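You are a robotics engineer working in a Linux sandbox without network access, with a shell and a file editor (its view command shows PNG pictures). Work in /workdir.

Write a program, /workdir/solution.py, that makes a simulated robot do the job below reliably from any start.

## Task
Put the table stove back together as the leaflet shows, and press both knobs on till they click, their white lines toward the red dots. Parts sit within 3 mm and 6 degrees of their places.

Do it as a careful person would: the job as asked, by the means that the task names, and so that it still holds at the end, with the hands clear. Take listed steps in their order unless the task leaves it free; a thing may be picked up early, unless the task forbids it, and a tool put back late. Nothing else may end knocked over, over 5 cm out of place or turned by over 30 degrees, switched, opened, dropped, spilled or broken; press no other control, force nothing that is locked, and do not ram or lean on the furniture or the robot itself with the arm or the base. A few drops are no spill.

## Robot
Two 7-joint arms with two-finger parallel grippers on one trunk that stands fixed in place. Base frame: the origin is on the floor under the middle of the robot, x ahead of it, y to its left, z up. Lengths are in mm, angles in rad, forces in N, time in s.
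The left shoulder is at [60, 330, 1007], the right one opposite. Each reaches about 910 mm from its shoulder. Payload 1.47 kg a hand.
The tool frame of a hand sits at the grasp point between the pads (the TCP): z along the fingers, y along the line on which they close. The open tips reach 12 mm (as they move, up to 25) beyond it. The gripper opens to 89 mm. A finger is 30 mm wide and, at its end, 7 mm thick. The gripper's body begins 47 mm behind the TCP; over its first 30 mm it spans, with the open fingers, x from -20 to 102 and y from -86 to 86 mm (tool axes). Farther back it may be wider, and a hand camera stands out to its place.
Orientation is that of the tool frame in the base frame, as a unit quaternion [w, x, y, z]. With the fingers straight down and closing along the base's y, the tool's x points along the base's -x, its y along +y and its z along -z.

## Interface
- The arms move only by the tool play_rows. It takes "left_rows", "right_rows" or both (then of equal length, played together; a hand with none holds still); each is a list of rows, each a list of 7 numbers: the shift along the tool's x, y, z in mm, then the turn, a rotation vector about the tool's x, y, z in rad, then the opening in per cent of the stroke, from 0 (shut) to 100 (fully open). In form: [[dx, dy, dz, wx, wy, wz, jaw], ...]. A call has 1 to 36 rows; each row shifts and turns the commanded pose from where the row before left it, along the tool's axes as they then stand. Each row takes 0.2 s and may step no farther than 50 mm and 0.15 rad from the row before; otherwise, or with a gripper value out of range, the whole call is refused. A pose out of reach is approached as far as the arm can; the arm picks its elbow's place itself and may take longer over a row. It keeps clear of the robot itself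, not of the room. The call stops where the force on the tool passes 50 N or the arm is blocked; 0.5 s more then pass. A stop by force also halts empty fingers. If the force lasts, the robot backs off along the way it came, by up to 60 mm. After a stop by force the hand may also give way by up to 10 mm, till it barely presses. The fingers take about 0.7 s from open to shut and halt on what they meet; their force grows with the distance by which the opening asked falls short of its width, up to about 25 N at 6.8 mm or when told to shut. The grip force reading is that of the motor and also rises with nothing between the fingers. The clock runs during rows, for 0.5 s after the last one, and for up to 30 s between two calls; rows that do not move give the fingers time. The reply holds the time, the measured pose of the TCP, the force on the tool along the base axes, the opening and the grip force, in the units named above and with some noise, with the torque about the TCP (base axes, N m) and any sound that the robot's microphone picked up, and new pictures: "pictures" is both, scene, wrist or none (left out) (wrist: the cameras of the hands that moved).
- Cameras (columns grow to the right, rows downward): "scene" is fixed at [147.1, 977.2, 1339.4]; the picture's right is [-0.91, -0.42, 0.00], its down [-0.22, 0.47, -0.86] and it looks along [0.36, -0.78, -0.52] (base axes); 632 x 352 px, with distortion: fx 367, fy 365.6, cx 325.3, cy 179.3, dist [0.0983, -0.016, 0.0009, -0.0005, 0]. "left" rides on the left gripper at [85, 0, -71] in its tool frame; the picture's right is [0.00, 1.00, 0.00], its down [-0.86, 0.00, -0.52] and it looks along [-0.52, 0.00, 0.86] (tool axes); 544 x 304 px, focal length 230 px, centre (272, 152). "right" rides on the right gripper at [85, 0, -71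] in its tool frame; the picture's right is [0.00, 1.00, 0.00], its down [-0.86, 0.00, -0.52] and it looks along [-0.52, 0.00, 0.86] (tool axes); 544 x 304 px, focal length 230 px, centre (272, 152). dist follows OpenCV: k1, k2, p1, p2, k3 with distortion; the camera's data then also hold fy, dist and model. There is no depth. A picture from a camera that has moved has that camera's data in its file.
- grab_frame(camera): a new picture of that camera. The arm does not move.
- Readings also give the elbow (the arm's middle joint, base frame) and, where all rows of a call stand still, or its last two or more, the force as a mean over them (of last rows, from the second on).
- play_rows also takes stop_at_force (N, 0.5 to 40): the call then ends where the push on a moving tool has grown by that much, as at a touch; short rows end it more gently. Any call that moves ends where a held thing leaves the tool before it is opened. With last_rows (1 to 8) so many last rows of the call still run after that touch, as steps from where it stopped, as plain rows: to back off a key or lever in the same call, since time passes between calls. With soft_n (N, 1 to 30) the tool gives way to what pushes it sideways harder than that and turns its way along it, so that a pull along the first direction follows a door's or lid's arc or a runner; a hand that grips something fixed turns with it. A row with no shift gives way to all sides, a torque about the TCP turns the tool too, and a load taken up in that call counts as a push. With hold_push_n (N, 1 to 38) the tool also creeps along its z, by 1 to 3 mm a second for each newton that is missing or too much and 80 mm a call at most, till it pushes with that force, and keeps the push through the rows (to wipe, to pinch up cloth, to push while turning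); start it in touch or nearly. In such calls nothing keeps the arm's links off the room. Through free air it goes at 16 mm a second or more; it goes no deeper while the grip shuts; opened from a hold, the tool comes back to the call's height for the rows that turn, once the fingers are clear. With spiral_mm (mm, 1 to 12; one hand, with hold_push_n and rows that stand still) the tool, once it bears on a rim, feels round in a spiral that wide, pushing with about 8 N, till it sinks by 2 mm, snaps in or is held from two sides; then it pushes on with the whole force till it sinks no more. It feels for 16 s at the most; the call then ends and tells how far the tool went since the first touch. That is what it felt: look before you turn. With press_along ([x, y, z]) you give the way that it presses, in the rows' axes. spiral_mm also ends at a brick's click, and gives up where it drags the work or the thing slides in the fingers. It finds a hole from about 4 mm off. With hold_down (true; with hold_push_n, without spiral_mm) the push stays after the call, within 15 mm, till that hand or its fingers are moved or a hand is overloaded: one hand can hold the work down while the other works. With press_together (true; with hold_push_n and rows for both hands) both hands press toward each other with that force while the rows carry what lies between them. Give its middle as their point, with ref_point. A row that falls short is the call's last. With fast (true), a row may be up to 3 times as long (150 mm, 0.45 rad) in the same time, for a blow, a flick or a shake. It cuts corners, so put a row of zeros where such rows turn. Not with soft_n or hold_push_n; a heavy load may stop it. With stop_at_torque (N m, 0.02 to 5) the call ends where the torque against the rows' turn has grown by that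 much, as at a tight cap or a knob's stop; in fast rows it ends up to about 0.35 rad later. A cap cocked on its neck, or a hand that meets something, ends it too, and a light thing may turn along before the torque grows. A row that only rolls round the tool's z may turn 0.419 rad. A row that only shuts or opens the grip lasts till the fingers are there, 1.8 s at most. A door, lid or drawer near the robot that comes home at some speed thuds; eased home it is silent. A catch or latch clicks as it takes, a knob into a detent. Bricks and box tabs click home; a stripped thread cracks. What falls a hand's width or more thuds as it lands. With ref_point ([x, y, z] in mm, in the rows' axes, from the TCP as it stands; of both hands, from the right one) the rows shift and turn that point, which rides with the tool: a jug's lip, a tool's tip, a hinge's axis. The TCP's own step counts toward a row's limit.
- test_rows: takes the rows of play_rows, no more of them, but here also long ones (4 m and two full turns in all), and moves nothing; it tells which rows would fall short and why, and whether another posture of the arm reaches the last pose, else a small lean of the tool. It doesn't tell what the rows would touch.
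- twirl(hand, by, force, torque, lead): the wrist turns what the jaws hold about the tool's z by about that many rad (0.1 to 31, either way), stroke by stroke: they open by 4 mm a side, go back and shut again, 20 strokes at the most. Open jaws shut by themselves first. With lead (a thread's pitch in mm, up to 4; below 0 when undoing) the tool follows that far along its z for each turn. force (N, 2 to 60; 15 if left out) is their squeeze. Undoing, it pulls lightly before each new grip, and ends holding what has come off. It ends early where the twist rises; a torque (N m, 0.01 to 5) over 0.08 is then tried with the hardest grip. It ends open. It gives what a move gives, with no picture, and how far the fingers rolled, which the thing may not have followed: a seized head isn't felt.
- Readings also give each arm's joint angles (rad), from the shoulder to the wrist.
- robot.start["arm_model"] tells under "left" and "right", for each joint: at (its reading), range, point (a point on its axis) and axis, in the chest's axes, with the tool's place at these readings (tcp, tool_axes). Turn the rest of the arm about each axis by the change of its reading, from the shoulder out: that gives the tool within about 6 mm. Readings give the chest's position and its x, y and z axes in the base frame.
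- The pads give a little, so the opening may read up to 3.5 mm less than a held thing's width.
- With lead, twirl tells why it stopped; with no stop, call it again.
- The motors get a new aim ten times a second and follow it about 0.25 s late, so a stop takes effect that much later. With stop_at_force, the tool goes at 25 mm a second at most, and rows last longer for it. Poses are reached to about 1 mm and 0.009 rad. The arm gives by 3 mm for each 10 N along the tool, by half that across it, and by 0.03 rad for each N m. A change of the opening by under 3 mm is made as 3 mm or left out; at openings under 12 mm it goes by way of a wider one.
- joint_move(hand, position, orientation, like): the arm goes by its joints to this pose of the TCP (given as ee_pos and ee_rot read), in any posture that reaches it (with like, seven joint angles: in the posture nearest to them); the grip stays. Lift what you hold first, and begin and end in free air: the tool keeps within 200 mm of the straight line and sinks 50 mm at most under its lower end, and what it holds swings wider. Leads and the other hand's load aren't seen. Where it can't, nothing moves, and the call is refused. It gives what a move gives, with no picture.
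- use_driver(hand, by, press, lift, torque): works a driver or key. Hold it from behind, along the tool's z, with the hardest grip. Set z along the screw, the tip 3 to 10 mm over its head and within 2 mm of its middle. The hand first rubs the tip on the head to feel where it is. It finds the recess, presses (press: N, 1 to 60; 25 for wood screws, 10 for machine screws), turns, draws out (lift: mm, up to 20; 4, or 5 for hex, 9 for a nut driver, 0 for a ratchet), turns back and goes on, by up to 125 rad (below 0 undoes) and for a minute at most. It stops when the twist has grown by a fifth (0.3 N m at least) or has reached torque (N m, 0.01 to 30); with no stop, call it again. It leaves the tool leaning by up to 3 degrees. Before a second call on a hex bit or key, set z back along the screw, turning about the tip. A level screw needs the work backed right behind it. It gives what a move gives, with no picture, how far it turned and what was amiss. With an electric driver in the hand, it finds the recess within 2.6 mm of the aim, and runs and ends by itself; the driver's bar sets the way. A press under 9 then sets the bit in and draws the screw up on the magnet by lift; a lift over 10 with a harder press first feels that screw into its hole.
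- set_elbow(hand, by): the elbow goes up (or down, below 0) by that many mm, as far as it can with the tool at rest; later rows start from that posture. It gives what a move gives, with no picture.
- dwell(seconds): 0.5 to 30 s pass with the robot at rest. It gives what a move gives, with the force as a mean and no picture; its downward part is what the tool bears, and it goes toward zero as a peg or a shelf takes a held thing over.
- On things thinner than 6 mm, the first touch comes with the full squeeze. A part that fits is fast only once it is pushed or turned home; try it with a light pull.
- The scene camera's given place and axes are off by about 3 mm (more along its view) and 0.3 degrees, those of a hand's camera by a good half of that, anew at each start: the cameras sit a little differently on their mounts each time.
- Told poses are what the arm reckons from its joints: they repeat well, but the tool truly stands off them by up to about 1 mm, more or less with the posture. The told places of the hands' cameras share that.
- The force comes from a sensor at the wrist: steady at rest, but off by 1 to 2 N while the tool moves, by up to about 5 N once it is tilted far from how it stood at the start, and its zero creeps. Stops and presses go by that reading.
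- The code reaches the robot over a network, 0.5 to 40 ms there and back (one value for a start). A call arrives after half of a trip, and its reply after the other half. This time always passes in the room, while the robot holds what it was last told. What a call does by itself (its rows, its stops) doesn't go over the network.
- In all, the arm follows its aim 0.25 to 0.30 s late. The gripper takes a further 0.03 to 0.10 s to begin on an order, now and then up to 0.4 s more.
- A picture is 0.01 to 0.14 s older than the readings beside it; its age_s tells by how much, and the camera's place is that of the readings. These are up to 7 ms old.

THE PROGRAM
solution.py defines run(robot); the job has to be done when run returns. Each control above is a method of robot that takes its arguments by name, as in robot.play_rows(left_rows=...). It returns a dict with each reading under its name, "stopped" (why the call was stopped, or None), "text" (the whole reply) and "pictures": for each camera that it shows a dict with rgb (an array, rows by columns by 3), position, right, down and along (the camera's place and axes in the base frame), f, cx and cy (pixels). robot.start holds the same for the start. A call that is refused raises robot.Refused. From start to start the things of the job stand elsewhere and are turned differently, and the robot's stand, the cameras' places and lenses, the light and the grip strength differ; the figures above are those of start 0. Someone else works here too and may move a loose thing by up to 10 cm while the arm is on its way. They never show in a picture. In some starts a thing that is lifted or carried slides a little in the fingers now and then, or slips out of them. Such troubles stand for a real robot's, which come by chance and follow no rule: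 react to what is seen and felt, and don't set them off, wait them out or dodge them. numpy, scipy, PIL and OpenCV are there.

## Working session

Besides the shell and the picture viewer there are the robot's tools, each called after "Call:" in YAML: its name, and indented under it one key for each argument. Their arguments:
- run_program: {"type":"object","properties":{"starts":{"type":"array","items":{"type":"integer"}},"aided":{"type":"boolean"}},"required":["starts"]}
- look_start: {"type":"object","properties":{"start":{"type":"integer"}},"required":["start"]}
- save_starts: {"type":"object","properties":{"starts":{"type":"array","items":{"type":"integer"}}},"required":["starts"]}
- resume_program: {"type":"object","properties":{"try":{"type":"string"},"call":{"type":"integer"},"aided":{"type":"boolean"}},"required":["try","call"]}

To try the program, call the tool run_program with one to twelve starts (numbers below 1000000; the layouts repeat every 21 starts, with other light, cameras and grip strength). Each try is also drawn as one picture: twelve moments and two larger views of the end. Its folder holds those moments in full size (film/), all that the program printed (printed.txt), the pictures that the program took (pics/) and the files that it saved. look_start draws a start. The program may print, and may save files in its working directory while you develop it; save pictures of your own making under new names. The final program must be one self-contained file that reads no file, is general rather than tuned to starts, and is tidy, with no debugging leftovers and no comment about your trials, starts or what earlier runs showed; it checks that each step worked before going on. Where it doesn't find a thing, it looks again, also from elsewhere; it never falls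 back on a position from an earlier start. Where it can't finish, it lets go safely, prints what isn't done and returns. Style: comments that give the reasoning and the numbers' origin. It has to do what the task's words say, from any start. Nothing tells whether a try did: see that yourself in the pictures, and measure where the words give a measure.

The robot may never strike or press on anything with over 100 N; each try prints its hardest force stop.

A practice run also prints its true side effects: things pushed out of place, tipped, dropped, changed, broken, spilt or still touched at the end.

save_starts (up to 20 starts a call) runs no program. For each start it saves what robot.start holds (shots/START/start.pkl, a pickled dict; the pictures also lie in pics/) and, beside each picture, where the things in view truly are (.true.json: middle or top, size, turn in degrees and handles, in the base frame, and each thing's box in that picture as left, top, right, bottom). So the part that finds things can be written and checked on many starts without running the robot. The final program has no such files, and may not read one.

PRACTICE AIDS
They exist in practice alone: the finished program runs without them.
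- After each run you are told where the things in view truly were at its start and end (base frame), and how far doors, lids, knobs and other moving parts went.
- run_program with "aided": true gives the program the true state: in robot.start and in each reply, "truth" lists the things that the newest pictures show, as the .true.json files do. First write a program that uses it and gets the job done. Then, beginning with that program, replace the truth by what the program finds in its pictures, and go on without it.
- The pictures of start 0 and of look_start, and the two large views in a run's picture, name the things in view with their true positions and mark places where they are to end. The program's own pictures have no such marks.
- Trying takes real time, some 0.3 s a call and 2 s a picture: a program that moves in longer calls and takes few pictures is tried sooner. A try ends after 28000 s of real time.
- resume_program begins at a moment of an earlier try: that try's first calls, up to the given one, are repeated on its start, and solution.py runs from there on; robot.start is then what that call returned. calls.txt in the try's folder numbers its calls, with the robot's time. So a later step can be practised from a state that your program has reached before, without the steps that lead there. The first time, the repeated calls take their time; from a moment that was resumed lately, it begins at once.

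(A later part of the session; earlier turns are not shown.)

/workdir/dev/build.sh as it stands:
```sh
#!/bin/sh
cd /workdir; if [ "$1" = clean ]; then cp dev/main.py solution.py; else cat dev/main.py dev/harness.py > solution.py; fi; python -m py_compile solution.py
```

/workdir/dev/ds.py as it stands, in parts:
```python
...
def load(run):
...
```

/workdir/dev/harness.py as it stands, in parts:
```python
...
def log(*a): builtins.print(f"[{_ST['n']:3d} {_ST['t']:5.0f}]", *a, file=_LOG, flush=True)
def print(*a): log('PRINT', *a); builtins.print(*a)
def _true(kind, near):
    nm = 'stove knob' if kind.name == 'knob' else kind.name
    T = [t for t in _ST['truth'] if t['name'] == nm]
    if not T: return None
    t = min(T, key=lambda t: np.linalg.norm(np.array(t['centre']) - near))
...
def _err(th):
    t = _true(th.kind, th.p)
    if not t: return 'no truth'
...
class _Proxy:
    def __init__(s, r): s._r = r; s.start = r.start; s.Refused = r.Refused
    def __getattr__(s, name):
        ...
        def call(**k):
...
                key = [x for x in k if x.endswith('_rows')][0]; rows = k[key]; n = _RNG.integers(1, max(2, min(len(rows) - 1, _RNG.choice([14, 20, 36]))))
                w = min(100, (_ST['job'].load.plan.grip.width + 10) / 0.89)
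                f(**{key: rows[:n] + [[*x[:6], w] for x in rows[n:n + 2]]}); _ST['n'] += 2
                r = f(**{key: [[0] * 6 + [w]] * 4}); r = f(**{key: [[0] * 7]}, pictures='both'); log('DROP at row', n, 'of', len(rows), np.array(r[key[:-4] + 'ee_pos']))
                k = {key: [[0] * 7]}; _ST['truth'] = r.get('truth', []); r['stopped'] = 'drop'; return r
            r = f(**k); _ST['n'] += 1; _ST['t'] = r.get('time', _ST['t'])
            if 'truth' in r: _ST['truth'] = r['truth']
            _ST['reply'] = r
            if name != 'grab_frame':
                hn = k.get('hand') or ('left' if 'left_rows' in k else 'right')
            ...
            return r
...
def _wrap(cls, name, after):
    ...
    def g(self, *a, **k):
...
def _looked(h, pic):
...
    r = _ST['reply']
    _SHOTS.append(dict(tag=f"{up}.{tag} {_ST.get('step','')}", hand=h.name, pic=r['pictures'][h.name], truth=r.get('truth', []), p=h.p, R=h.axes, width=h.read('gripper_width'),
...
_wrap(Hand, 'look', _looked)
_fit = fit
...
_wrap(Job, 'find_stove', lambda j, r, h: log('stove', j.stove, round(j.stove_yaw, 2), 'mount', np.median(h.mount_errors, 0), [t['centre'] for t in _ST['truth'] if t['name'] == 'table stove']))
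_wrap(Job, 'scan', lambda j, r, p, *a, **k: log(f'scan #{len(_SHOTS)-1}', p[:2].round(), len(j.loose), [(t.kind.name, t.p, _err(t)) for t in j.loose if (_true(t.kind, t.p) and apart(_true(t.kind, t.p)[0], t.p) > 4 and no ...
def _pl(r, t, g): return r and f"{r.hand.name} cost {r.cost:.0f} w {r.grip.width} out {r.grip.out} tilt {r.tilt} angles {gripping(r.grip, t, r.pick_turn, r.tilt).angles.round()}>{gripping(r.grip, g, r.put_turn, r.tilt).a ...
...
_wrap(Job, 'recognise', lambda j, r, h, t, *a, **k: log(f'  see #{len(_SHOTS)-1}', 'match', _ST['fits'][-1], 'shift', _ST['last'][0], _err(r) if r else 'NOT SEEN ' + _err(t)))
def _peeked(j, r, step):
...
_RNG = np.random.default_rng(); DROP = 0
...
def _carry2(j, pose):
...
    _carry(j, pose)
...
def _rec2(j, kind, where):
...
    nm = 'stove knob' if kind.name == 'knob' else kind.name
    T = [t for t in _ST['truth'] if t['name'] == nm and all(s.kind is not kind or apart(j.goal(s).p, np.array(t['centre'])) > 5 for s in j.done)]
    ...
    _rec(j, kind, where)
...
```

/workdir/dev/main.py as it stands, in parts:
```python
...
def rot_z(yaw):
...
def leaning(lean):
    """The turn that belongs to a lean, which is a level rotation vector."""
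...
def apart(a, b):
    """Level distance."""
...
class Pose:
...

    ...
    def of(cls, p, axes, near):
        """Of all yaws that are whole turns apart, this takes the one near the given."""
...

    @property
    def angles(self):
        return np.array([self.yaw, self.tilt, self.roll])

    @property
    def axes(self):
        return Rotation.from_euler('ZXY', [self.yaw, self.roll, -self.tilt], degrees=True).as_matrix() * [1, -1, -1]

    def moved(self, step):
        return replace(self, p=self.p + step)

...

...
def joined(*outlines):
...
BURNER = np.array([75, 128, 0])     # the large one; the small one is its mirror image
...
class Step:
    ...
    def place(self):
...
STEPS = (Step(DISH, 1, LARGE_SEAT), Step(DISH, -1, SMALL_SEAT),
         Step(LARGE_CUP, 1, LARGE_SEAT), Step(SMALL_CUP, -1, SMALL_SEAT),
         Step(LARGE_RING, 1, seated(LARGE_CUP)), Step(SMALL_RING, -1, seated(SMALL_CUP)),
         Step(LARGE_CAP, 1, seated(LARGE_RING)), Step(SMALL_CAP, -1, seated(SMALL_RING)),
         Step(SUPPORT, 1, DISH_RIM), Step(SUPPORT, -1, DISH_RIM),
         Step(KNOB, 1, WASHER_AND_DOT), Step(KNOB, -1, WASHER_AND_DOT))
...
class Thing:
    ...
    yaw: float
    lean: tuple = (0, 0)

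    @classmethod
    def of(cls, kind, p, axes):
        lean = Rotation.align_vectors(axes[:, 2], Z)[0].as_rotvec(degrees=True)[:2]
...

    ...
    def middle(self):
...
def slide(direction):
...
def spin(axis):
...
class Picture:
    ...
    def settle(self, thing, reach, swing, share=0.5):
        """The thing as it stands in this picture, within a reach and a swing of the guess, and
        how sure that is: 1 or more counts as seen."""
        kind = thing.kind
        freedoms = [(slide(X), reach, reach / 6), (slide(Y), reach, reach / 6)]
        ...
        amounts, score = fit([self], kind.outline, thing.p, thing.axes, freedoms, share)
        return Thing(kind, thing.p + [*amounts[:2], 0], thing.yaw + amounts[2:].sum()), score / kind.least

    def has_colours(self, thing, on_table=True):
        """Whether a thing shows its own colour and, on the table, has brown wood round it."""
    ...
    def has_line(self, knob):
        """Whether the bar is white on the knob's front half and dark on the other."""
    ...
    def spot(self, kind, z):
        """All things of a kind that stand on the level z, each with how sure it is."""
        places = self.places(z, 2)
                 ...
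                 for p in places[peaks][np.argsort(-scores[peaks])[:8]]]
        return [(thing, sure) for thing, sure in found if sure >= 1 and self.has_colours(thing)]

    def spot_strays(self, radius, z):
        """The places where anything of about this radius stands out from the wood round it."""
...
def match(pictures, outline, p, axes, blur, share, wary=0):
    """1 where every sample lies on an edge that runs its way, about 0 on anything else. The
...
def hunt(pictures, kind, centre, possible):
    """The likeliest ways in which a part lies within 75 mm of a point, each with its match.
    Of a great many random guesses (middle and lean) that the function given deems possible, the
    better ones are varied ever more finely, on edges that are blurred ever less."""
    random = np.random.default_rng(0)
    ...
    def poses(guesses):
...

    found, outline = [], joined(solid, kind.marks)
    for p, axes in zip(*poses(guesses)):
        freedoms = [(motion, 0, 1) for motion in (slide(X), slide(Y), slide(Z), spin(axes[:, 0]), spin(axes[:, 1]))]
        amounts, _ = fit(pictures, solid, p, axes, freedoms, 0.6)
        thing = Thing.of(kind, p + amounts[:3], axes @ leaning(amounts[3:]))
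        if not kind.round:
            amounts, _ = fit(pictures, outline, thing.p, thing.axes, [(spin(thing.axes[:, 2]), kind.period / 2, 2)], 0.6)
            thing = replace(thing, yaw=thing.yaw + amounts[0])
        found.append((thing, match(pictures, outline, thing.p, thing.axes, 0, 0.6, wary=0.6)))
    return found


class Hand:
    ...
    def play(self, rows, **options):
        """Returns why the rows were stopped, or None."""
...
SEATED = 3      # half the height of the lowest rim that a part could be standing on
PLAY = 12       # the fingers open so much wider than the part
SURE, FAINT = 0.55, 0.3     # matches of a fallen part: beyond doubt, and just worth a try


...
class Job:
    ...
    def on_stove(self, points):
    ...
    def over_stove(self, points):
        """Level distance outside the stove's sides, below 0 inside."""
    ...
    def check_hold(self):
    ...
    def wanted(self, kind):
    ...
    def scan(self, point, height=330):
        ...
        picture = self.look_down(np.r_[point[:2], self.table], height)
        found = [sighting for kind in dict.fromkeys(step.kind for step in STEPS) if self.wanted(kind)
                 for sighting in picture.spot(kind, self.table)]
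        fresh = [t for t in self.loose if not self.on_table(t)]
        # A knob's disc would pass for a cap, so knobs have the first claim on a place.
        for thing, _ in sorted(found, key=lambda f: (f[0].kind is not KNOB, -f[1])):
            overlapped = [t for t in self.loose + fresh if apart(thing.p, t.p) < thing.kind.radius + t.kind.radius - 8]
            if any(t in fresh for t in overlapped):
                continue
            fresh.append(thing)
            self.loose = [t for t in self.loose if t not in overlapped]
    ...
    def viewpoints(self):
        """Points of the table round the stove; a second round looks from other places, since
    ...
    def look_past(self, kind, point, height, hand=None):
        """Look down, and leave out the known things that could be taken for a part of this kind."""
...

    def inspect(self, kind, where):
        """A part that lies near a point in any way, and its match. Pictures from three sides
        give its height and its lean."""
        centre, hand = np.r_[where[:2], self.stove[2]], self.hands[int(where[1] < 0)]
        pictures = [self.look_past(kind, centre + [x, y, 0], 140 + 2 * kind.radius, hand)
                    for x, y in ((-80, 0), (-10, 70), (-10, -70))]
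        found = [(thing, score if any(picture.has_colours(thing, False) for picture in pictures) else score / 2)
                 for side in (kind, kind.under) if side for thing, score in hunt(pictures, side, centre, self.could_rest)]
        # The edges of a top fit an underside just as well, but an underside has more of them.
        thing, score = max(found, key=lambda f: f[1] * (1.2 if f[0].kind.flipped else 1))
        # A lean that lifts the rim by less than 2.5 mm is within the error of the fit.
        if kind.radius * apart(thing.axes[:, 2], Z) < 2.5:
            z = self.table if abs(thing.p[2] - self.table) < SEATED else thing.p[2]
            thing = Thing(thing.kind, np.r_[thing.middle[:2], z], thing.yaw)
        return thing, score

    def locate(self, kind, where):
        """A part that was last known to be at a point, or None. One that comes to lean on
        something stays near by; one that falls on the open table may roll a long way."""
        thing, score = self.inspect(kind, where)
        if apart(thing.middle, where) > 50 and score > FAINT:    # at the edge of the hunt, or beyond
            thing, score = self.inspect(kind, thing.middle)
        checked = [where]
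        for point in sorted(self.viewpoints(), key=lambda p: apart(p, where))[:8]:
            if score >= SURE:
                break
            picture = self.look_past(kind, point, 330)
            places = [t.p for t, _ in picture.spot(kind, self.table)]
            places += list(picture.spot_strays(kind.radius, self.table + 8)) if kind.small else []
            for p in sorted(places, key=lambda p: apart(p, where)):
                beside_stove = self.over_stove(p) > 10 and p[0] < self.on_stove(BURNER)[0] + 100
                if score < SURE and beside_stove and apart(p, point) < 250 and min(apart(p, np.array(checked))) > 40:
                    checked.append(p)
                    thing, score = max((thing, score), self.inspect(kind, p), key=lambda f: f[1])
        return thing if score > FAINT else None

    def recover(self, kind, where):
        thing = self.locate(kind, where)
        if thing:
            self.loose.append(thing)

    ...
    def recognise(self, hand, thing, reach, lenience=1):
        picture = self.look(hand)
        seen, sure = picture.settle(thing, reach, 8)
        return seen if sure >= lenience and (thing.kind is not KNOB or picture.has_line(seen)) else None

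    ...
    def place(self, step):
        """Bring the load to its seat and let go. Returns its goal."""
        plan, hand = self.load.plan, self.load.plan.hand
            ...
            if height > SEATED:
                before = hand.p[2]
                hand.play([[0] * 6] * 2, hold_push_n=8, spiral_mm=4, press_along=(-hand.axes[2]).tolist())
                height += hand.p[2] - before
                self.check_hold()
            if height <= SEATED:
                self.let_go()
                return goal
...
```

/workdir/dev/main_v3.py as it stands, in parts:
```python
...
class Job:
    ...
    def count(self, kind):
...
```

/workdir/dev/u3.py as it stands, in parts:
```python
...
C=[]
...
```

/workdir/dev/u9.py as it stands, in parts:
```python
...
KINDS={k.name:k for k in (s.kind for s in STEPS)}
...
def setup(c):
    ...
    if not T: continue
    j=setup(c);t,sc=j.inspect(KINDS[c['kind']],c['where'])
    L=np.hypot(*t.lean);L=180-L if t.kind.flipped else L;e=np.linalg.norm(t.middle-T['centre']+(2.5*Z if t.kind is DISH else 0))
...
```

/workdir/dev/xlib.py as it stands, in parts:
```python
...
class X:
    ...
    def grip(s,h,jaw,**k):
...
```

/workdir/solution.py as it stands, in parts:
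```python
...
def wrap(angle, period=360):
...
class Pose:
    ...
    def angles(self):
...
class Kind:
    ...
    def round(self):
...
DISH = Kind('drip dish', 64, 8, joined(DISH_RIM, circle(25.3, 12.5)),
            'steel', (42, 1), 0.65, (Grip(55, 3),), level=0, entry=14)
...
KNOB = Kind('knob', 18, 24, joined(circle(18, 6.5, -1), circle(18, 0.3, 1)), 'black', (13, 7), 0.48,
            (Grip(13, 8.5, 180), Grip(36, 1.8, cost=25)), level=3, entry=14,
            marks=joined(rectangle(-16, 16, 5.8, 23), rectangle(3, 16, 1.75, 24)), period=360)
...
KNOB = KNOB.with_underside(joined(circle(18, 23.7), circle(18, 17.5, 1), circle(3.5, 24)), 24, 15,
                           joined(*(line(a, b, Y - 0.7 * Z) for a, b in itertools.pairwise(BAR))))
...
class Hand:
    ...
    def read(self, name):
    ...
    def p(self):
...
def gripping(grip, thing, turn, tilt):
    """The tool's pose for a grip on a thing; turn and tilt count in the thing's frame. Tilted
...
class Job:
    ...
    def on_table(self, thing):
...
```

```bash
cd /workdir/dev; python - <<'EOF'
s=open('harness.py').read()
s=s.replace("""    return np.array(t['centre']) - [0, 0, kind.height / 2], t['yaw'] + (90 if kind is KNOB else 45), t['tilt']
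def _err(th):
    t = _true(th.kind, th.p)
    if not t: return 'no truth'
    return f"err {th.p - t[0]}" + ('' if th.kind.round else f" yaw {wrap(th.yaw - t[1], th.kind.period):.1f}") + (f' TILT {t[2]}' if t[2] else '')
""","""    return np.array(t['centre']) - [0, 0, 6.5 if kind is DISH else kind.height / 2], t['yaw'] + (90 if kind is KNOB else 45), t['tilt']
def _lean(th): L = np.hypot(*th.lean); return 180 - L if th.kind.flipped else L
def _err(th):
    t = _true(th.kind, th.p)
    if not t: return 'no truth'
    return f"err {th.middle - th.kind.height / 2 * Z - t[0]}" + ('' if th.kind.round else f" yaw {wrap(th.yaw - t[1], th.kind.period):.1f}") + (f' TILT {t[2]} seen {_lean(th):.0f}' if t[2] or not th.upright else '')
""")
s=s.replace("""            if name == 'play_rows' and _ST.pop('drop', None):""","""            if name == 'play_rows' and _ST.pop('drop', None) and _ST['job'].load:""")
s=s.replace("""    tag = sys._getframe(2).f_code.co_name; up = sys._getframe(3).f_code.co_name
    if up == 'g': up = sys._getframe(4).f_code.co_name
""","""    names = [f.name for f in traceback.extract_stack() if f.name not in ('g', 'look', '_looked', 'look_down', 'look_past', '<listcomp>', '_rec2', '_do2')]
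    up, tag = names[-2:]
""")
s=s.replace("""def _fitted(p, r, *a, **k): _ST.setdefault('fits', []).append(round(r[1], 2)); _ST['last'] = r
_wrap(Picture, 'fit', _fitted)
""","""_fit = fit
def fit(*a, **k): r = _fit(*a, **k); _ST.setdefault('fits', []).append(round(r[1], 2)); _ST['last'] = r; return r
""")
s=s.replace("""_wrap(Job, 'plan', lambda j, r, t, g, *a: log('plan', t.kind.name, t.p, r and f"{r.hand.name} cost {r.cost:.0f} w {r.grip.width} out {r.grip.out} tilt {r.tilt} yaw {t.yaw + r.pick_turn:.0f}>{g.yaw + r.put_turn:.0f}"))
""","""def _pl(r, t, g): return r and f"{r.hand.name} cost {r.cost:.0f} w {r.grip.width} out {r.grip.out} tilt {r.tilt} angles {gripping(r.grip, t, r.pick_turn, r.tilt).angles.round()}>{gripping(r.grip, g, r.put_turn, r.tilt).angles.round()}"
_wrap(Job, 'plan', lambda j, r, t, g, *a: sys._getframe(2).f_code.co_name == 'do' and log('plan', t.kind.name, t.p, _pl(r, t, g)))
_wrap(Job, 'choose_relay', lambda j, r, s, t, *a: log('RELAY', t.kind.name, t.p, 'to', r[1].p, f'lean {_lean(r[1]):.0f}', _pl(r[0], t, r[1])))
_wrap(Job, 'inspect', lambda j, r, k, w: log(f'  INSPECT #{len(_SHOTS)-3}', w.round(), f'{r[1]:.2f}', r[0].p, _err(r[0])))
_wrap(Job, 'grasp', lambda j, r, t, p: (r and j.on_table(t)) or log('  GRASP', r, p.hand.read('gripper_width')))
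""")
s=s.replace("""    r = j.hands[0].robot.play_rows(left_rows=[[0] * 6 + [j.hands[0].opening / 0.89]], pictures='both')
""","""    if j.hands[0].robot.start.get('truth'): r = j.hands[0].robot.play_rows(left_rows=[[0] * 6 + [j.hands[0].opening / 0.89]], pictures='both')
""")
s=s.replace("if sys._getframe(1).f_code.co_name in DROP_IN and _RNG.random() < DROP: _ST['drop'] = True","if sys._getframe(1).f_code.co_name in DROP_IN and _RNG.random() < DROP and _ST.get('step') not in _ST.setdefault('dropped', []): _ST['drop'] = True; _ST['dropped'].append(_ST.get('step'))")
open('harness.py','w').write(s)
EOF
sed -i "s/NOT SEEN|SLID|/NOT SEEN|RELAY|INSPECT|GRASP|PRINT The [a-z ]* on|SLID|/" sum.py; ./build.sh; grep -n "DROP = " /workdir/solution.py
```

```text
1393:_RNG = np.random.default_rng(); DROP = 0
```

Call:
run_program:
  starts: [49,50,51,52]
  aided: true

```text
start 49: the program ran to its end; ended at 481 s after 214 calls; force stops 0; side effects: none; picture: runs/026_start49/film.png
truly, at the start (base frame, mm): drip dish middle [508.0, 383.0, 746.0], turned -16.0 degrees; large burner cup middle [512.0, 169.0, 752.0], turned 1.0 degrees; large burner ring middle [506.0, 93.0, 748.0], turned -87.0 degrees; large burner cap middle [517.0, -116.0, 748.0], turned -87.0 degrees; pan support middle [734.0, 396.0, 769.0], turned 158.0 degrees; drip dish middle [616.0, -369.0, 746.0], turned -170.0 degrees; small burner cup middle [488.0, -50.0, 752.0], turned 108.0 degrees; small burner ring middle [521.0, -207.0, 748.0], turned -88.0 degrees; small burner cap middle [482.0, 12.0, 748.0], turned -97.0 degrees; pan support middle [820.0, -369.0, 769.0], turned -119.0 degrees; stove knob middle [485.0, 246.0, 752.0], turned 133.0 degrees; stove knob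 middle [492.0, -294.0, 752.0], turned 2.0 degrees
truly, at the end (base frame, mm): drip dish middle [713.0, 127.0, 818.0], turned -31.0 degrees; large burner cup middle [713.0, 128.0, 826.0], turned 17.0 degrees; large burner ring middle [713.0, 128.0, 840.0], turned -72.0 degrees; large burner cap middle [714.0, 128.0, 849.0], turned -72.0 degrees; pan support middle [713.0, 127.0, 841.0], turned 90.0 degrees; drip dish middle [712.0, -128.0, 818.0], turned -154.0 degrees; small burner cup middle [712.0, -127.0, 826.0], turned -42.0 degrees; small burner ring middle [713.0, -127.0, 840.0], turned -103.0 degrees; small burner cap middle [714.0, -126.0, 849.0], turned -126.0 degrees; pan support middle [712.0, -127.0, 841.0], turned -90.0 degrees; stove knob middle [610.0, 36.0, 826.0], turned -90.0 degrees; stove knob middle [610.0, -36.0, 826.0], turned -90.0 degrees
The stove is together, and both knobs have clicked.

start 50: the program ran to its end; ended at 567 s after 250 calls; force stops 0; side effects: none; picture: runs/026_start50/film.png
truly, at the start (base frame, mm): drip dish middle [567.0, 354.0, 746.0], turned -2.0 degrees; large burner cup middle [443.0, 132.0, 752.0], turned -82.0 degrees; large burner ring middle [464.0, 48.0, 748.0], turned -168.0 degrees; large burner cap middle [470.0, -161.0, 748.0], turned 33.0 degrees; pan support middle [829.0, 348.0, 769.0], turned -90.0 degrees; drip dish middle [489.0, -489.0, 746.0], turned -12.0 degrees; small burner cup middle [451.0, -94.0, 752.0], turned -92.0 degrees; small burner ring middle [478.0, -247.0, 748.0], turned -92.0 degrees; small burner cap middle [432.0, -28.0, 748.0], turned -22.0 degrees; pan support middle [686.0, -491.0, 769.0], turned 74.0 degrees; stove knob middle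 [459.0, 284.0, 752.0], turned -58.0 degrees; stove knob middle [433.0, -356.0, 752.0], turned 108.0 degrees; table stove middle [651.0, -50.0, 783.0], turned -90.0 degrees
truly, at the end (base frame, mm): drip dish middle [663.0, 77.0, 818.0], turned -32.0 degrees; large burner cup middle [661.0, 78.0, 826.0], turned -82.0 degrees; large burner ring middle [661.0, 78.0, 840.0], turned -170.0 degrees; large burner cap middle [661.0, 78.0, 849.0], turned 168.0 degrees; pan support middle [663.0, 77.0, 841.0], turned -180.0 degrees; drip dish middle [662.0, -177.0, 818.0], turned 18.0 degrees; small burner cup middle [661.0, -178.0, 826.0], turned -48.0 degrees; small burner ring middle [661.0, -177.0, 840.0], turned 119.0 degrees; small burner cap middle [661.0, -176.0, 849.0], turned -52.0 degrees; pan support middle [663.0, -177.0, 841.0], turned 90.0 degrees; stove knob middle [560.0, -14.0, 826.0], turned -89.0 degrees; stove knob middle [560.0, -86.0, 826.0], turned -90.0 degrees
The stove is together, and both knobs have clicked.

start 51: the program ran to its end; ended at 517 s after 229 calls; force stops 0; side effects: none; picture: runs/026_start51/film.png
truly, at the start (base frame, mm): drip dish middle [460.0, 424.0, 746.0], turned -82.0 degrees; large burner cup middle [594.0, 399.0, 752.0], turned 143.0 degrees; large burner ring middle [441.0, 84.0, 748.0], turned -78.0 degrees; large burner cap middle [444.0, -217.0, 748.0], turned -107.0 degrees; pan support middle [808.0, 295.0, 769.0], turned -91.0 degrees; drip dish middle [507.0, -531.0, 746.0], turned -10.0 degrees; small burner cup middle [416.0, -94.0, 752.0], turned -94.0 degrees; small burner ring middle [561.0, -354.0, 748.0], turned 89.0 degrees; small burner cap middle [435.0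, 9.0, 748.0], turned -90.0 degrees; pan support middle [748.0, -469.0, 769.0], turned -40.0 degrees; stove knob middle [499.0, 285.0, 752.0], turned -136.0 degrees; stove knob middle [466.0, -307.0, 752.0], turned -77.0 degrees; table stove middle [651.0, -50.0, 783.0], turned -90.0 degrees
truly, at the end (base frame, mm): drip dish middle [663.0, 78.0, 818.0], turned -114.0 degrees; large burner cup middle [662.0, 78.0, 826.0], turned 120.0 degrees; large burner ring middle [664.0, 78.0, 840.0], turned -62.0 degrees; large burner cap middle [664.0, 78.0, 849.0], turned -78.0 degrees; pan support middle [663.0, 78.0, 841.0], turned -90.0 degrees; drip dish middle [662.0, -177.0, 818.0], turned 34.0 degrees; small burner cup middle [662.0, -179.0, 826.0], turned -117.0 degrees; small burner ring middle [662.0, -179.0, 840.0], turned 149.0 degrees; small burner cap middle [663.0, -179.0, 849.0], turned -120.0 degrees; pan support middle [662.0, -177.0, 841.0], turned 0.0 degrees; stove knob middle [560.0, -14.0, 826.0], turned -90.0 degrees; stove knob middle [560.0, -86.0, 826.0], turned -90.0 degrees
The small burner cup on the right: it slipped out of the fingers.
The stove is together, and both knobs have clicked.

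start 52: the program ran to its end; ended at 434 s after 206 calls; force stops 0; side effects: none; picture: runs/026_start52/film.png
truly, at the start (base frame, mm): drip dish middle [540.0, 313.0, 746.0], turned -51.0 degrees; large burner cup middle [465.0, 91.0, 752.0], turned -92.0 degrees; large burner ring middle [467.0, -47.0, 748.0], turned -87.0 degrees; large burner cap middle [456.0, -291.0, 748.0], turned -87.0 degrees; pan support middle [771.0, 286.0, 769.0], turned 68.0 degrees; drip dish middle [510.0, -642.0, 746.0], turned -69.0 degrees; small burner cup middle [440.0, -199.0, 752.0], turned 24.0 degrees; small burner ring middle [445.0, -370.0, 748.0], turned -99.0 degrees; small burner cap middle [444.0, -119.0, 748.0], turned 114.0 degrees; pan support middle [720.0, -586.0, 769.0], turned -7.0 degrees; stove knob middle [681.0, 126.0, 752.0], turned 168.0 degrees; stove knob middle [544.0, -444.0, 752.0], turned -82.0 degrees; table stove middle [652.0, -150.0, 783.0], turned -90.0 degrees
truly, at the end (base frame, mm): drip dish middle [662.0, -22.0, 818.0], turned -81.0 degrees; large burner cup middle [663.0, -21.0, 826.0], turned -77.0 degrees; large burner ring middle [663.0, -21.0, 840.0], turned 137.0 degrees; large burner cap middle [663.0, -21.0, 849.0], turned -88.0 degrees; pan support middle [661.0, -23.0, 841.0], turned -1.0 degrees; drip dish middle [662.0, -278.0, 818.0], turned -39.0 degrees; small burner cup middle [663.0, -278.0, 826.0], turned 8.0 degrees; small burner ring middle [663.0, -278.0, 840.0], turned -100.0 degrees; small burner cap middle [663.0, -278.0, 849.0], turned 83.0 degrees; pan support middle [662.0, -278.0, 841.0], turned 90.0 degrees; stove knob middle [560.0, -114.0, 826.0], turned -90.0 degrees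; stove knob middle [560.0, -186.0, 826.0], turned -90.0 degrees
The stove is together, and both knobs have clicked.
```

```bash
cd /workdir; python dev/sum.py 026 220; cat /tmp/u9_*.txt | wc -l; grep BAD /tmp/u9_*.txt
```

```text
== 026_start49 [214   481] cpu 41.57787933
[ 23    71] scan #8 [ 548. -420.] 10 [('small burner cap', array([ 495.6, -299.8,  739.5]), 'err [  13.6 -311.8   -0.5]')]
[ 25    79] scan #9 [ 788. -399.] 11 [('small burner cap', array([ 495.6, -299.8,  739.5]), 'err [  13.6 -311.8   -0.5]')]
[ 72   187]   see #23 match 0.06 shift [ 9.2 -7.8] NOT SEEN err [-34.4 -38.8  -0.5]
== 026_start50 [250   567] cpu 62.275929464
[ 84   197]   see #25 match 0.08 shift [ -9.  -11.1] NOT SEEN err [  2.7 -49.3   0.3]
[ 96   222]   lower 3.2 [0.2, 0.2, -2.4]
[107   238]   INSPECT #30 [663.  77. 832.] 0.88 [660.8  78.3 833.9] err [-0.2  0.3  1.9]
[109   253] RELAY large burner ring [660.8  78.3 833.9] to [461.7  47.7 740.3] lean 0 left cost 8 w 58 out 0 tilt 0 angles [-28.  -0.   0.]>[-155.   -0.    0.]
[113   264]   GRASP True 56.4
[118   277] LANDED large burner ring from [-125.   97.  -63.] at [-124.   97.  -72.] tilt 0
[127   297]   INSPECT #34 [462.  48. 750.] 0.97 [462.9  48.1 740.3] err [0.9 0.1 0.3]
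== 026_start51 [229   517] cpu 48.72129937800
[ 57   151]   see #18 match 0.03 shift [2.8 2.8] NOT SEEN err [59.5 34.  -0.8]
[ 81   203]    ! play_rows ['stopped in row 5 (right hand): the held thing left the tool; the commanded pose is now the measured one']
[ 81   203] SETBACK it slipped out of the fingers
[ 81   203] PRINT The small burner cup on the right: it slipped out of the fingers.
[ 81   203] SETBACK it slipped out of the fingers
[ 84   207] LANDED small burner cup from [-170.  -44.  -24.] at [-170.  -42.  -71.] tilt 0
[ 91   215]   INSPECT #26 [416. -94. 787.] 0.91 [415.6 -91.6 739.2] err [-0.4  0.4 -0.8]
== 026_start52 [206   434] cpu 35.423651888
[149   313]   see #46 match 0.02 shift [-8.7 -2.1  0.3] NOT SEEN err [ 3.7 51.6  0.7] yaw -0.7
62
/tmp/u9_0.txt:24 small cup tilt 180 d 94.0 | 0.64 e5.7 L26 yaw0 20s BAD
/tmp/u9_0.txt:36 small cup tilt 50 d 20.0 | 0.36 e43.9 L162 yaw0 11s BAD
/tmp/u9_1.txt:13 large cap tilt 97 d 13.0 | 0.59 e9.1 L10 yaw0 36s BAD
/tmp/u9_1.txt:19 knob tilt 123 d 45.0 | 0.40 e1.2 L123 yaw0 15s BAD
/tmp/u9_1.txt:29 pan support tilt 180 d 218.0 | 0.19 e316.1 L19 yaw15 8s BAD
/tmp/u9_1.txt:45 knob tilt 0 d 28.0 | 0.61 e17.6 L180 yaw0 13s BAD
/tmp/u9_1.txt:57 knob tilt 0 d 32.0 | 0.55 e1.0 L0 yaw-1 11s BAD
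```

```bash
cd /workdir; sed -n '/^\[ 84/,/^\[140/p' runs/026_start50/log.txt | cut -c1-220; echo; head -30 runs/026_start49/log.txt | cut -c1-220
```

```text
[ 84   197]   see #25 match 0.08 shift [ -9.  -11.1] NOT SEEN err [  2.7 -49.3   0.3]
[ 87   201] scan #26 [462.  48.] 8 []
[ 87   201] plan large burner ring [457.4 135.3 740.3] left cost 4 w 58 out 0 tilt 0 angles [-30.  -0.   0.]>[-30.  -0.   0.]
[ 89   207]   see #27 match 0.98 shift [-0.5 -0.3] err [ 0.9 -0.1  0.3]
[ 94   217]   peek #28 [0.89, 0.81] seat [ 2.8 -2.2  0. ] sunk [-0.1] w 56.4 left slide [-0.2  0.   0.3] tilt 0 
[ 96   222]   lower 3.2 [0.2, 0.2, -2.4]
[ 97   227]    ! play_rows ['the left tool went since the first touch: [-3.5, 1.6, 0.3]', 'stopped in row 2 (left hand): it sank and bears again, or is held from two sides; the commanded pose is now the measured one']
[100   230]   see #29 match 0.95 shift [-2.2  1.4] err [0.1 0.3 0.3]
[107   238]   INSPECT #30 [663.  77. 832.] 0.88 [660.8  78.3 833.9] err [-0.2  0.3  1.9]
[109   253] scan #33 [462.  48.] 8 []
[109   253] RELAY large burner ring [660.8  78.3 833.9] to [461.7  47.7 740.3] lean 0 left cost 8 w 58 out 0 tilt 0 angles [-28.  -0.   0.]>[-155.   -0.    0.]
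[113   264]   GRASP True 56.4
[115   273]   lower 1.4 [0.5, 0.2, -2.8]
[118   277] LANDED large burner ring from [-125.   97.  -63.] at [-124.   97.  -72.] tilt 0
[127   297]   INSPECT #34 [462.  48. 750.] 0.97 [462.9  48.1 740.3] err [0.9 0.1 0.3]
[127   297] plan large burner ring [462.9  48.1 740.3] left cost 8 w 58 out 0 tilt 0 angles [-151.   -0.    0.]>[-30.  -0.   0.]
[129   316]   see #37 match 0.8 shift [-1.2 -0.6] err [-0.3 -0.5  0.3]
[131   319]   see #38 match 0.82 shift [0.4 0.5] err [0.1 0.1 0.3]
[135   328]   peek #39 [0.89, 0.83] seat [ 1.9 -1.5  0. ] sunk [-0.1] w 57.2 left slide [-0.9  0.1  0.5] tilt 0 
[137   333]   lower 0.3 [0.3, 0.0, -1.3]
[140   335]   see #40 match 0.95 shift [-0.1  0.3] err [ 0.2 -0.2  0.3]

[  6    18] stove [637.7  -0.  812.8] -0.1 mount [ 1.9  2.  -2.7] [[702.0, 0.0, 783.0]]
[ 11    29] stove [636.9   0.2 811.5] 0.18 mount [-0.2 -1.1  1.3] [[702.0, 0.0, 783.0]]
[ 14    37] scan #4 [507. 130.] 8 []
[ 16    45] scan #5 [546. 420.] 9 []
[ 18    52] scan #6 [786. 401.] 9 []
[ 21    64] scan #7 [ 507. -130.] 11 []
[ 23    71] scan #8 [ 548. -420.] 10 [('small burner cap', array([ 495.6, -299.8,  739.5]), 'err [  13.6 -311.8   -0.5]')]
[ 25    79] scan #9 [ 788. -399.] 11 [('small burner cap', array([ 495.6, -299.8,  739.5]), 'err [  13.6 -311.8   -0.5]')]
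[ 28    92] scan #10 [467.  40.] 12 []
[ 28    92] plan drip dish [509.5 383.8 739.5] left cost 3 w 55 out 0 tilt 0 angles [0. 0. 0.]>[-15.  -0.   0.]
[ 30   101]   see #11 match 0.86 shift [-1.2 -1.1] err [ 0.2 -0.3  0. ]
[ 32   104]   see #12 match 0.78 shift [-0.3  0.2] err [-0. -0.  0.]
[ 36   113]   peek #13 [0.85, 0.75] seat [ 0.6 -1.1  0. ] sunk [-1.1] w 54.0 left slide [-0.2  0.1 -0.2] tilt 0 
[ 38   119]   lower 0.0 [-0.5, 0.1, 0.5]
[ 41   122]   see #14 match 0.84 shift [ 0.4 -0.1] err [-0.5  0.3  0. ]
[ 41   122] plan drip dish [ 616.  -369.   739.5] right cost 4 w 55 out 0 tilt 0 angles [0. 0. 0.]>[15. -0.  0.]
[ 44   131]   see #15 match 0.89 shift [-0.3  0.5] err [-0.3  0.6  0. ]
[ 46   134]   see #16 match 0.78 shift [ 0.2 -0.3] err [-0.2  0.3  0. ]
[ 50   142]   peek #17 [0.79, 0.71] seat [-0.8  0.4  0. ] sunk [-0.1] w 54.8 left slide [ 0.5  0.1 -0.8] tilt 1 
[ 52   149]   lower -0.1 [-0.4, 0.1, 0.6]
[ 55   151]   see #18 match 0.85 shift [ 0.3 -0.5] err [-0.1  0.3  0. ]
[ 55   151] plan large burner cup [513.5 168.9 739.5] left cost 6 w 56 out 0 tilt 5 angles [-30.   5.   0.]>[-15.   5.   0.]
[ 58   160]   see #19 match 0.93 shift [-0.7 -0.4] err [ 0.8 -0.6 -0.5]
[ 60   163]   see #20 match 0.9 shift [-0.3  0.5] err [ 0.5 -0.  -0.5]
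[ 64   169]   peek #21 [0.91, 0.71] seat [ 1.2 -0.8  0. ] sunk [-1.2] w 55.9 left slide [-0.6 -0.3 -0.8] tilt 0 
[ 66   174]   lower 0.1 [-0.4, 0.1, 0.9]
[ 69   177]   see #22 match 0.91 shift [-0.5  0.3] err [-0.8 -0.  -0.5]
[ 69   177] plan small burner cup [488.6 -50.8 739.5] right cost 6 w 44 out 0 tilt 0 angles [60. -0.  0.]>[15. -0.  0.]
[ 72   187]   see #23 match 0.06 shift [ 9.2 -7.8] NOT SEEN err [-34.4 -38.8  -0.5]
[ 75   192] scan #24 [489. -51.] 9 []
```

```bash
cd /workdir; cat > dev/w1.py <<'EOF'
import pickle,glob,numpy as np,sys
rows={}
for d in sorted(sum([glob.glob(f'/workdir/runs/{r}_*') for r in sys.argv[1:]],[])):
    try: S=pickle.load(open(d+'/shots.pkl','rb'))
    except Exception: continue
    st=[t for s in S for t in s['truth'] if t['name']=='table stove']
    if not st: continue
    c=np.array(st[-1]['centre'],float)
    last={}
    for s in S:
        for t in s['truth']:
            p=np.array(t['centre'],float)
            for side in (1,-1):
                b=c[:2]+([-91,36*side] if 'knob' in t['name'] else [11,128*side])
                if np.linalg.norm(p[:2]-b)<6 and p[2]>810 and t['name']!='table stove': last[t['name'],side]=p[:2]-b
    for k,v in last.items(): rows.setdefault(k,[]).append(v)
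for k,v in rows.items():
    v=np.array(v);r=np.linalg.norm(v,axis=1);print(k,len(v),v.mean(0).round(1),v.std(0).round(1),np.sort(r)[-5:].round(1))
print(S[-1]['truth'][0])
EOF
python dev/w1.py 022 024 026
```

```text
('drip dish', 1) 26 [-0.3 -0.5] [0.8 0.5] [1.4 1.4 2.  2.  2. ]
('drip dish', -1) 25 [-0.3  0.7] [0.5 0.5] [1.4 1.4 1.4 1.4 1.4]
('large burner cup', 1) 25 [-0.2 -0.3] [0.8 0.5] [1.4 1.4 1.4 1.4 1.4]
('small burner cup', -1) 25 [-0.6  0. ] [0.7 0.5] [1.4 1.4 2.  2.  2. ]
('large burner ring', 1) 25 [ 0.2 -0.3] [0.9 0.7] [1.4 1.4 1.4 2.  2. ]
('small burner ring', -1) 25 [-0.2  0.3] [0.9 0.7] [1.4 1.4 2.  2.2 2.2]
('large burner cap', 1) 24 [ 0.5 -0.2] [0.9 1.1] [2.2 2.2 2.2 2.2 2.2]
('small burner cap', -1) 24 [-0.1  0.6] [0.9 0.9] [2.  2.2 2.2 2.2 2.2]
('pan support', 1) 24 [-0.4 -0.5] [0.9 0.6] [1.4 1.4 2.  2.  2.2]
('pan support', -1) 24 [-0.2  0.5] [0.8 0.7] [1.4 1.4 1.4 1.4 2.2]
('stove knob', 1) 24 [-0.6  0. ] [0.5 0. ] [1. 1. 1. 1. 1.]
('stove knob', -1) 24 [-0.6  0. ] [0.5 0. ] [1. 1. 1. 1. 1.]
{'name': 'drip dish', 'centre': [662.0, -22.0, 818.0], 'size': [128.0, 128.0, 13.0], 'yaw': -81.0, 'tilt': 0, 'foot_top_z': [812.0, 825.0]}
```

```bash
cd /workdir; sleep 420; cat /tmp/u9_*.txt | wc -l; grep -h BAD /tmp/u9_*.txt | sort -n
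```

```text
137
13 large cap tilt 97 d 13.0 | 0.59 e9.1 L10 yaw0 36s BAD
19 knob tilt 123 d 45.0 | 0.40 e1.2 L123 yaw0 15s BAD
24 small cup tilt 180 d 94.0 | 0.64 e5.7 L26 yaw0 20s BAD
29 pan support tilt 180 d 218.0 | 0.19 e316.1 L19 yaw15 8s BAD
36 small cup tilt 50 d 20.0 | 0.36 e43.9 L162 yaw0 11s BAD
45 knob tilt 0 d 28.0 | 0.61 e17.6 L180 yaw0 13s BAD
57 knob tilt 0 d 32.0 | 0.55 e1.0 L0 yaw-1 11s BAD
73 large cap tilt 0 d 99.0 | 0.24 e65.1 L26 yaw0 12s BAD
91 large ring tilt 90 d 47.0 | 0.36 e1.1 L90 yaw0 11s BAD
93 large cap tilt 97 d 61.0 | 0.52 e72.7 L180 yaw0 11s BAD
94 small cap tilt 180 d 170.0 | 0.42 e219.2 L13 yaw0 11s BAD
102 knob tilt 107 d 200.0 | 0.15 e178.9 L99 yaw0 12s BAD
103 knob tilt 0 d 278.0 | 0.40 e872.8 L167 yaw0 12s BAD
119 small cap tilt 0 d 116.0 | 0.35 e228.8 L162 yaw0 11s BAD
```

```bash
cd /workdir/dev; cat u1.py | head -30; cat u3.py | head -12; cat > w2.py <<'EOF'
from u9 import *
import main
for i in [int(a) for a in sys.argv[1].split(',')]:
    c=C[i];j=setup(c);kind=KINDS[c['kind']];T=c['truth']
    centre=np.r_[c['where'][:2],j.stove[2]]
    pics=[j.look_past(kind,centre,0) for _ in range(3)]
    print(i,T)
    for side in (kind,kind.under):
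        if side:
            for t,s in sorted(hunt(pics,side,centre,j.could_rest),key=lambda f:-f[1])[:3]:
                print('  ',side.flipped,round(s,2),t.middle.round(),np.round(t.lean),[p.has_colours(t,False) for p in pics],[p.has_line(t) for p in pics] if side is KNOB else '')
    cv2.imwrite('/workdir/view/a.png',np.vstack([p.rgb[:,:,::-1] for p in pics]))
EOF
python w2.py 57,19,45
```

```text
import pickle,sys,numpy as np
sys.path.insert(0,'/workdir/dev')
from main import *
np.set_printoptions(precision=2,suppress=True,linewidth=200)
def pic(s):
    P=Picture(s['pic'], s['p']+s['R']@(CAMERA+s['mount']))
    for hull, side in itertools.product((finger_hull, link_hull), (1, -1)):
        P.hide(s['p'] + (hull(s['width']) * [1, side, 1]) @ s['R'].T)
    return P
if __name__=='__main__':
  for run in ('023_start8','022_start4','021_start26','021_start28','021_start30','021_start31'):
    S=pickle.load(open(f'runs/{run}/shots.pkl','rb'))
    seen={}
    for i,s in enumerate(S):
        for t in s['truth']:
            if t['tilt']>3 and t['centre'][2]<900 and np.linalg.norm(np.array(t['centre'])-s['p'])>60:
                seen.setdefault((t['name'],tuple(t['centre']),t['tilt']),[]).append(i)
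    for k,v in seen.items(): print(run,k,v)
  print(S[-1]['truth'][0])
import pickle,glob,numpy as np
C=[]
for f in sorted(glob.glob('/workdir/runs/025_*/cases.pkl')): C+=pickle.load(open(f,'rb'))
if __name__=='__main__':
  print(len(C))
  by={}
  for i,c in enumerate(C):
    t=c['truth'];s=c['stove'][0]
    if not t: by.setdefault(c['kind'].split()[-1],[]).append(f'{i}:lost');continue
    h=c['where'][2]-s[2];d=np.linalg.norm((np.array(t['centre'])-c['where'])[:2])
    by.setdefault(c['kind'].split()[-1],[]).append(f"{i}:{'H' if h>0 else 'l'}{'S' if t['centre'][2]>s[2]+3 else 't'}{t['tilt']}/{d:.0f}")
  for k,v in by.items(): print(k,' '.join(v))
57 {'name': 'stove knob', 'centre': [499.0, -101.0, 752.0], 'size': [36.0, 36.0, 24.0], 'yaw': -66.0, 'tilt': 0, 'foot_top_z': [740.0, 764.0]}
   False 0.55 [ 500. -101.  753.] [-2.  5.] [np.True_, np.True_, np.True_] [np.True_, np.True_, np.True_]
   False 0.51 [ 500. -101.  753.] [-3.  6.] [np.True_, np.True_, np.True_] [np.True_, np.True_, np.True_]
   False 0.38 [ 497. -100.  753.] [ -9. -11.] [np.True_, np.True_, np.True_] [np.False_, np.False_, np.False_]
   True 0.43 [ 502. -104.  738.] [-21. -19.] [np.True_, np.True_, np.True_] 
   True 0.36 [498. -97. 752.] [43. 11.] [np.True_, np.True_, np.True_] 
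   True 0.35 [498. -97. 752.] [43. 11.] [np.True_, np.True_, np.True_] 
19 {'name': 'stove knob', 'centre': [642.0, 311.0, 752.0], 'size': [36.0, 36.0, 24.0], 'yaw': 13.0, 'tilt': 123, 'foot_top_z': [730.0, 774.0]}
   False 0.24 [635. 310. 761.] [  8. -33.] [np.True_, np.True_, np.True_] [np.True_, np.False_, np.False_]
   False 0.24 [635. 310. 761.] [  8. -33.] [np.True_, np.True_, np.True_] [np.True_, np.False_, np.False_]
   False 0.24 [635. 310. 761.] [  8. -33.] [np.True_, np.True_, np.True_] [np.False_, np.False_, np.False_]
   True 0.4 [642. 312. 752.] [ 13. -55.] [np.True_, np.True_, np.True_] 
   True 0.4 [642. 312. 752.] [ 13. -55.] [np.True_, np.True_, np.True_] 
   True 0.4 [642. 312. 752.] [ 13. -55.] [np.True_, np.True_, np.True_] 
45 {'name': 'stove knob', 'centre': [484.0, -343.0, 752.0], 'size': [36.0, 36.0, 24.0], 'yaw': 39.0, 'tilt': 0, 'foot_top_z': [740.0, 764.0]}
   False 0.39 [ 487. -341.  753.] [-9. 11.] [np.True_, np.True_, np.True_] [np.True_, np.True_, np.True_]
   False 0.39 [ 487. -341.  753.] [-11.  11.] [np.True_, np.True_, np.True_] [np.True_, np.True_, np.True_]
   False 0.39 [ 487. -341.  753.] [-8. 11.] [np.True_, np.True_, np.True_] [np.True_, np.True_, np.True_]
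   True 0.61 [ 485. -343.  734.] [-4. -2.] [np.True_, np.True_, np.True_] 
   True 0.61 [ 485. -343.  734.] [-4. -2.] [np.True_, np.True_, np.True_] 
   True 0.61 [ 485. -343.  734.] [-5. -2.] [np.True_, np.True_, np.True_] [ WARN:0@11.429] global loadsave.cpp:1063 imwrite_ Unsupported depth image for selected encoder is fallbacked to CV_8U.
```

```bash
cd /workdir/dev; cp main.py main_v4.py; python - <<'EOF'
s=open('main.py').read()
def rep(a,b):
    global s
    assert s.count(a)==1,(s.count(a),a)
    s=s.replace(a,b)
rep("""    lean: tuple = (0, 0)

    @classmethod""","""    lean: tuple = (0, 0)
    sure: float = 0     # how well its edges matched; 1 or more counts as seen

    @classmethod""")
rep("""    @property
    def upright(self):
        return not any(self.lean) and not self.kind.flipped
""","""    @property
    def upright(self):
        return not any(self.lean) and not self.kind.flipped

    @property
    def claim(self):
        \"\"\"Ranks sightings that share a place. A knob's disc would pass for a cap, so knobs lead.\"\"\"
        return self.kind is KNOB, self.sure
""")
rep('''        """The thing as it stands in this picture, within a reach and a swing of the guess, and
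        how sure that is: 1 or more counts as seen."""
''','''        """The thing as it stands in this picture, within a reach and a swing of the guess."""
''')
rep("""        return Thing(kind, thing.p + [*amounts[:2], 0], thing.yaw + amounts[2:].sum()), score / kind.least
""","""        return Thing(kind, thing.p + [*amounts[:2], 0], thing.yaw + amounts[2:].sum(), sure=score / kind.least)
""")
rep('''"""All things of a kind that stand on the level z, each with how sure it is."""''','''"""All things of a kind that stand on the level z."""''')
rep("""        return [(thing, sure) for thing, sure in found if sure >= 1 and self.has_colours(thing)]
""","""        return [thing for thing in found if thing.sure >= 1 and self.has_colours(thing)]
""")
rep('''    """The likeliest ways in which a part lies within 75 mm of a point, each with its match.
    Of a great many random guesses (middle and lean) that the function given deems possible, the
    better ones are varied ever more finely, on edges that are blurred ever less."""''',
'''    """The likeliest ways in which a part lies within 75 mm of a point. Of a great many random
    guesses (middle and lean) that the function given deems possible, the better ones are varied
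    ever more finely, on edges that are blurred ever less."""''')
rep("""    found, outline = [], joined(solid, kind.marks)
    for p, axes in zip(*poses(guesses)):
        freedoms = [(motion, 0, 1) for motion in (slide(X), slide(Y), slide(Z), spin(axes[:, 0]), spin(axes[:, 1]))]
        amounts, _ = fit(pictures, solid, p, axes, freedoms, 0.6)
        thing = Thing.of(kind, p + amounts[:3], axes @ leaning(amounts[3:]))
        if not kind.round:
            amounts, _ = fit(pictures, outline, thing.p, thing.axes, [(spin(thing.axes[:, 2]), kind.period / 2, 2)], 0.6)
            thing = replace(thing, yaw=thing.yaw + amounts[0])
        found.append((thing, match(pictures, outline, thing.p, thing.axes, 0, 0.6, wary=0.6)))
    return found
""","""    found = []
    for p, axes in zip(*poses(guesses)):
        freedoms = [(motion, 0, 1) for motion in (slide(X), slide(Y), slide(Z), spin(axes[:, 0]), spin(axes[:, 1]))]
        amounts, _ = fit(pictures, solid, p, axes, freedoms, 0.6)
        p, axes = p + amounts[:3], axes @ leaning(amounts[3:])
        if not kind.round:
            (turn,), _ = fit(pictures, kind.outline, p, axes, [(spin(axes[:, 2]), kind.period / 2, 2)], 0.6)
            axes = axes @ rot_z(turn)
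        found.append(Thing.of(kind, p, axes))
    return found
""")
rep("""SURE, FAINT = 0.55, 0.3     # matches of a fallen part: beyond doubt, and just worth a try
""","""FAINT = 0.55    # a fallen part that is seen so surely is just worth a try
""")
rep("""        found = [sighting for kind in dict.fromkeys(step.kind for step in STEPS) if self.wanted(kind)
                 for sighting in picture.spot(kind, self.table)]
        fresh = [t for t in self.loose if not self.on_table(t)]
        # A knob's disc would pass for a cap, so knobs have the first claim on a place.
        for thing, _ in sorted(found, key=lambda f: (f[0].kind is not KNOB, -f[1])):
            overlapped = [t for t in self.loose + fresh if apart(thing.p, t.p) < thing.kind.radius + t.kind.radius - 8]
            if any(t in fresh for t in overlapped):
                continue
""","""        found = [thing for kind in dict.fromkeys(step.kind for step in STEPS) if self.wanted(kind)
                 for thing in picture.spot(kind, self.table)]
        fresh = [t for t in self.loose if not self.on_table(t)]
        for thing in sorted(found, key=lambda t: t.claim, reverse=True):
            overlapped = [t for t in self.loose + fresh if apart(thing.p, t.p) < thing.kind.radius + t.kind.radius - 8]
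            if any(t in fresh or (t.kind is not thing.kind and t.claim > thing.claim) for t in overlapped):
                continue
""")
a=s.index("    def inspect(self, kind, where):"); b=s.index("    def recover(self, kind, where):")
s=s[:a]+'''    def inspect(self, kind, where):
        """The likeliest way in which a part lies near a point. Pictures from three sides give
        its height and its lean."""
        centre, hand = np.r_[where[:2], self.stove[2]], self.hands[int(where[1] < 0)]
        pictures = [self.look_past(kind, centre + [x, y, 0], 140 + 2 * kind.radius, hand)
                    for x, y in ((-80, 0), (-10, 70), (-10, -70))]

        def rated(thing):
            # Clutter matches by up to about 0.45, a true part mostly by 0.6 or more.
            outline = joined(thing.kind.outline, thing.kind.sides)
            sure = match(pictures, outline, thing.p, thing.axes, 0, 0.6, wary=0.6) / 0.55
            likely = thing.middle[2] > self.table and any(picture.has_colours(thing, False) for picture in pictures)
            return replace(thing, sure=sure if likely else sure / 2)

        found = [t for t in pictures[0].spot(kind, self.table) if apart(t.p, centre) < 75]
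        found += [t for side in (kind, kind.under) if side for t in hunt(pictures, side, centre, self.could_rest)]
        # The edges of a top fit an underside just as well, but an underside has more of them.
        thing = max(map(rated, found), key=lambda t: t.sure * (1.2 if t.kind.flipped else 1))
        # A lean that lifts the rim by less than 2.5 mm is within the error of the fit.
        if kind.radius * apart(thing.axes[:, 2], Z) < 2.5:
            z = self.table if abs(thing.p[2] - self.table) < SEATED else thing.p[2]
            return replace(thing, p=np.r_[thing.middle[:2], z], lean=(0, 0))
        return thing

    def locate(self, kind, where):
        """A part that was last known to be at a point, or None. One that comes to lean on
        something stays near by; one that falls on the open table may roll a long way."""
        thing = self.inspect(kind, where)
        if apart(thing.middle, where) > 50 and thing.sure > FAINT:     # at the edge of the hunt, or beyond
            thing = self.inspect(kind, thing.middle)
        checked = [where]
        for point in sorted(self.viewpoints(), key=lambda p: apart(p, where))[:8]:
            if thing.sure >= 1:
                break
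            picture = self.look_past(kind, point, 330)
            places = [t.p for t in picture.spot(kind, self.table)]
            places += list(picture.spot_strays(kind.radius, self.table + 8)) if kind.small else []
            for p in sorted(places, key=lambda p: apart(p, where)):
                beside_stove = self.over_stove(p) > 10 and p[0] < self.on_stove(BURNER)[0] + 100
                if thing.sure < 1 and beside_stove and apart(p, point) < 250 and min(apart(p, np.array(checked))) > 40:
                    checked.append(p)
                    thing = max(thing, self.inspect(kind, p), key=lambda t: t.sure)
        return thing if thing.sure > FAINT else None

'''+s[b:]
rep("""        seen, sure = picture.settle(thing, reach, 8)
        return seen if sure >= lenience and""","""        seen = picture.settle(thing, reach, 8)
        return seen if seen.sure >= lenience and""")
rep('''        """Bring the load to its seat and let go. Returns its goal."""''','''        """Bring the load to its seat and let go. Returns it as it should then stand."""''')
rep("""                before = hand.p[2]
                hand.play([[0] * 6] * 2, hold_push_n=8, spiral_mm=4, press_along=(-hand.axes[2]).tolist())
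                height += hand.p[2] - before
                self.check_hold()
""","""                before = hand.p
                hand.play([[0] * 6] * 2, hold_push_n=8, spiral_mm=4, press_along=(-hand.axes[2]).tolist())
                self.check_hold()
                *aside, rise = hand.p - before
                goal, height = replace(goal, p=goal.p + [*aside, 0]), height + rise
""")
open('main.py','w').write(s)
h=open('harness.py').read()
h=h.replace("f'{r[1]:.2f}', r[0].p, _err(r[0])","f'{r.sure:.2f}', r.p, _err(r)")
open('harness.py','w').write(h)
u=open('u9.py').read()
u=u.replace("t,sc=j.inspect(KINDS[c['kind']],c['where'])","t=j.inspect(KINDS[c['kind']],c['where']);sc=t.sure").replace("sc<SURE","sc<1")
open('u9.py','w').write(u)
EOF
python u9.py 45,57,19,0,1,2
```

```text
45 knob tilt 0 d 28.0 | 1.13 e1.1 L0 yaw-0 13s 
57 knob tilt 0 d 32.0 | 1.10 e0.5 L0 yaw-0 11s 
19 knob tilt 123 d 45.0 | 0.73 e1.2 L123 yaw0 13s BAD
0 drip dish tilt 8 d 4.0 | 1.54 e2.3 L8 yaw0 5s 
1 drip dish tilt 0 d 19.0 | 1.53 e1.3 L0 yaw0 7s 
2 drip dish tilt 0 d 20.0 | 1.36 e0.9 L0 yaw0 6s 
```

```bash
cd /workdir/dev; cat > build.sh <<'EOF'
#!/bin/sh
cd /workdir; if [ "$1" = clean ]; then cp dev/main.py solution.py; else cat dev/main.py dev/harness.py | sed "s/; DROP = 0$/; DROP = ${1:-0}/" > solution.py; fi; python -m py_compile solution.py
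EOF
./build.sh 0.3; grep "DROP = " ../solution.py
```

```text
_RNG = np.random.default_rng(); DROP = 0.3
```

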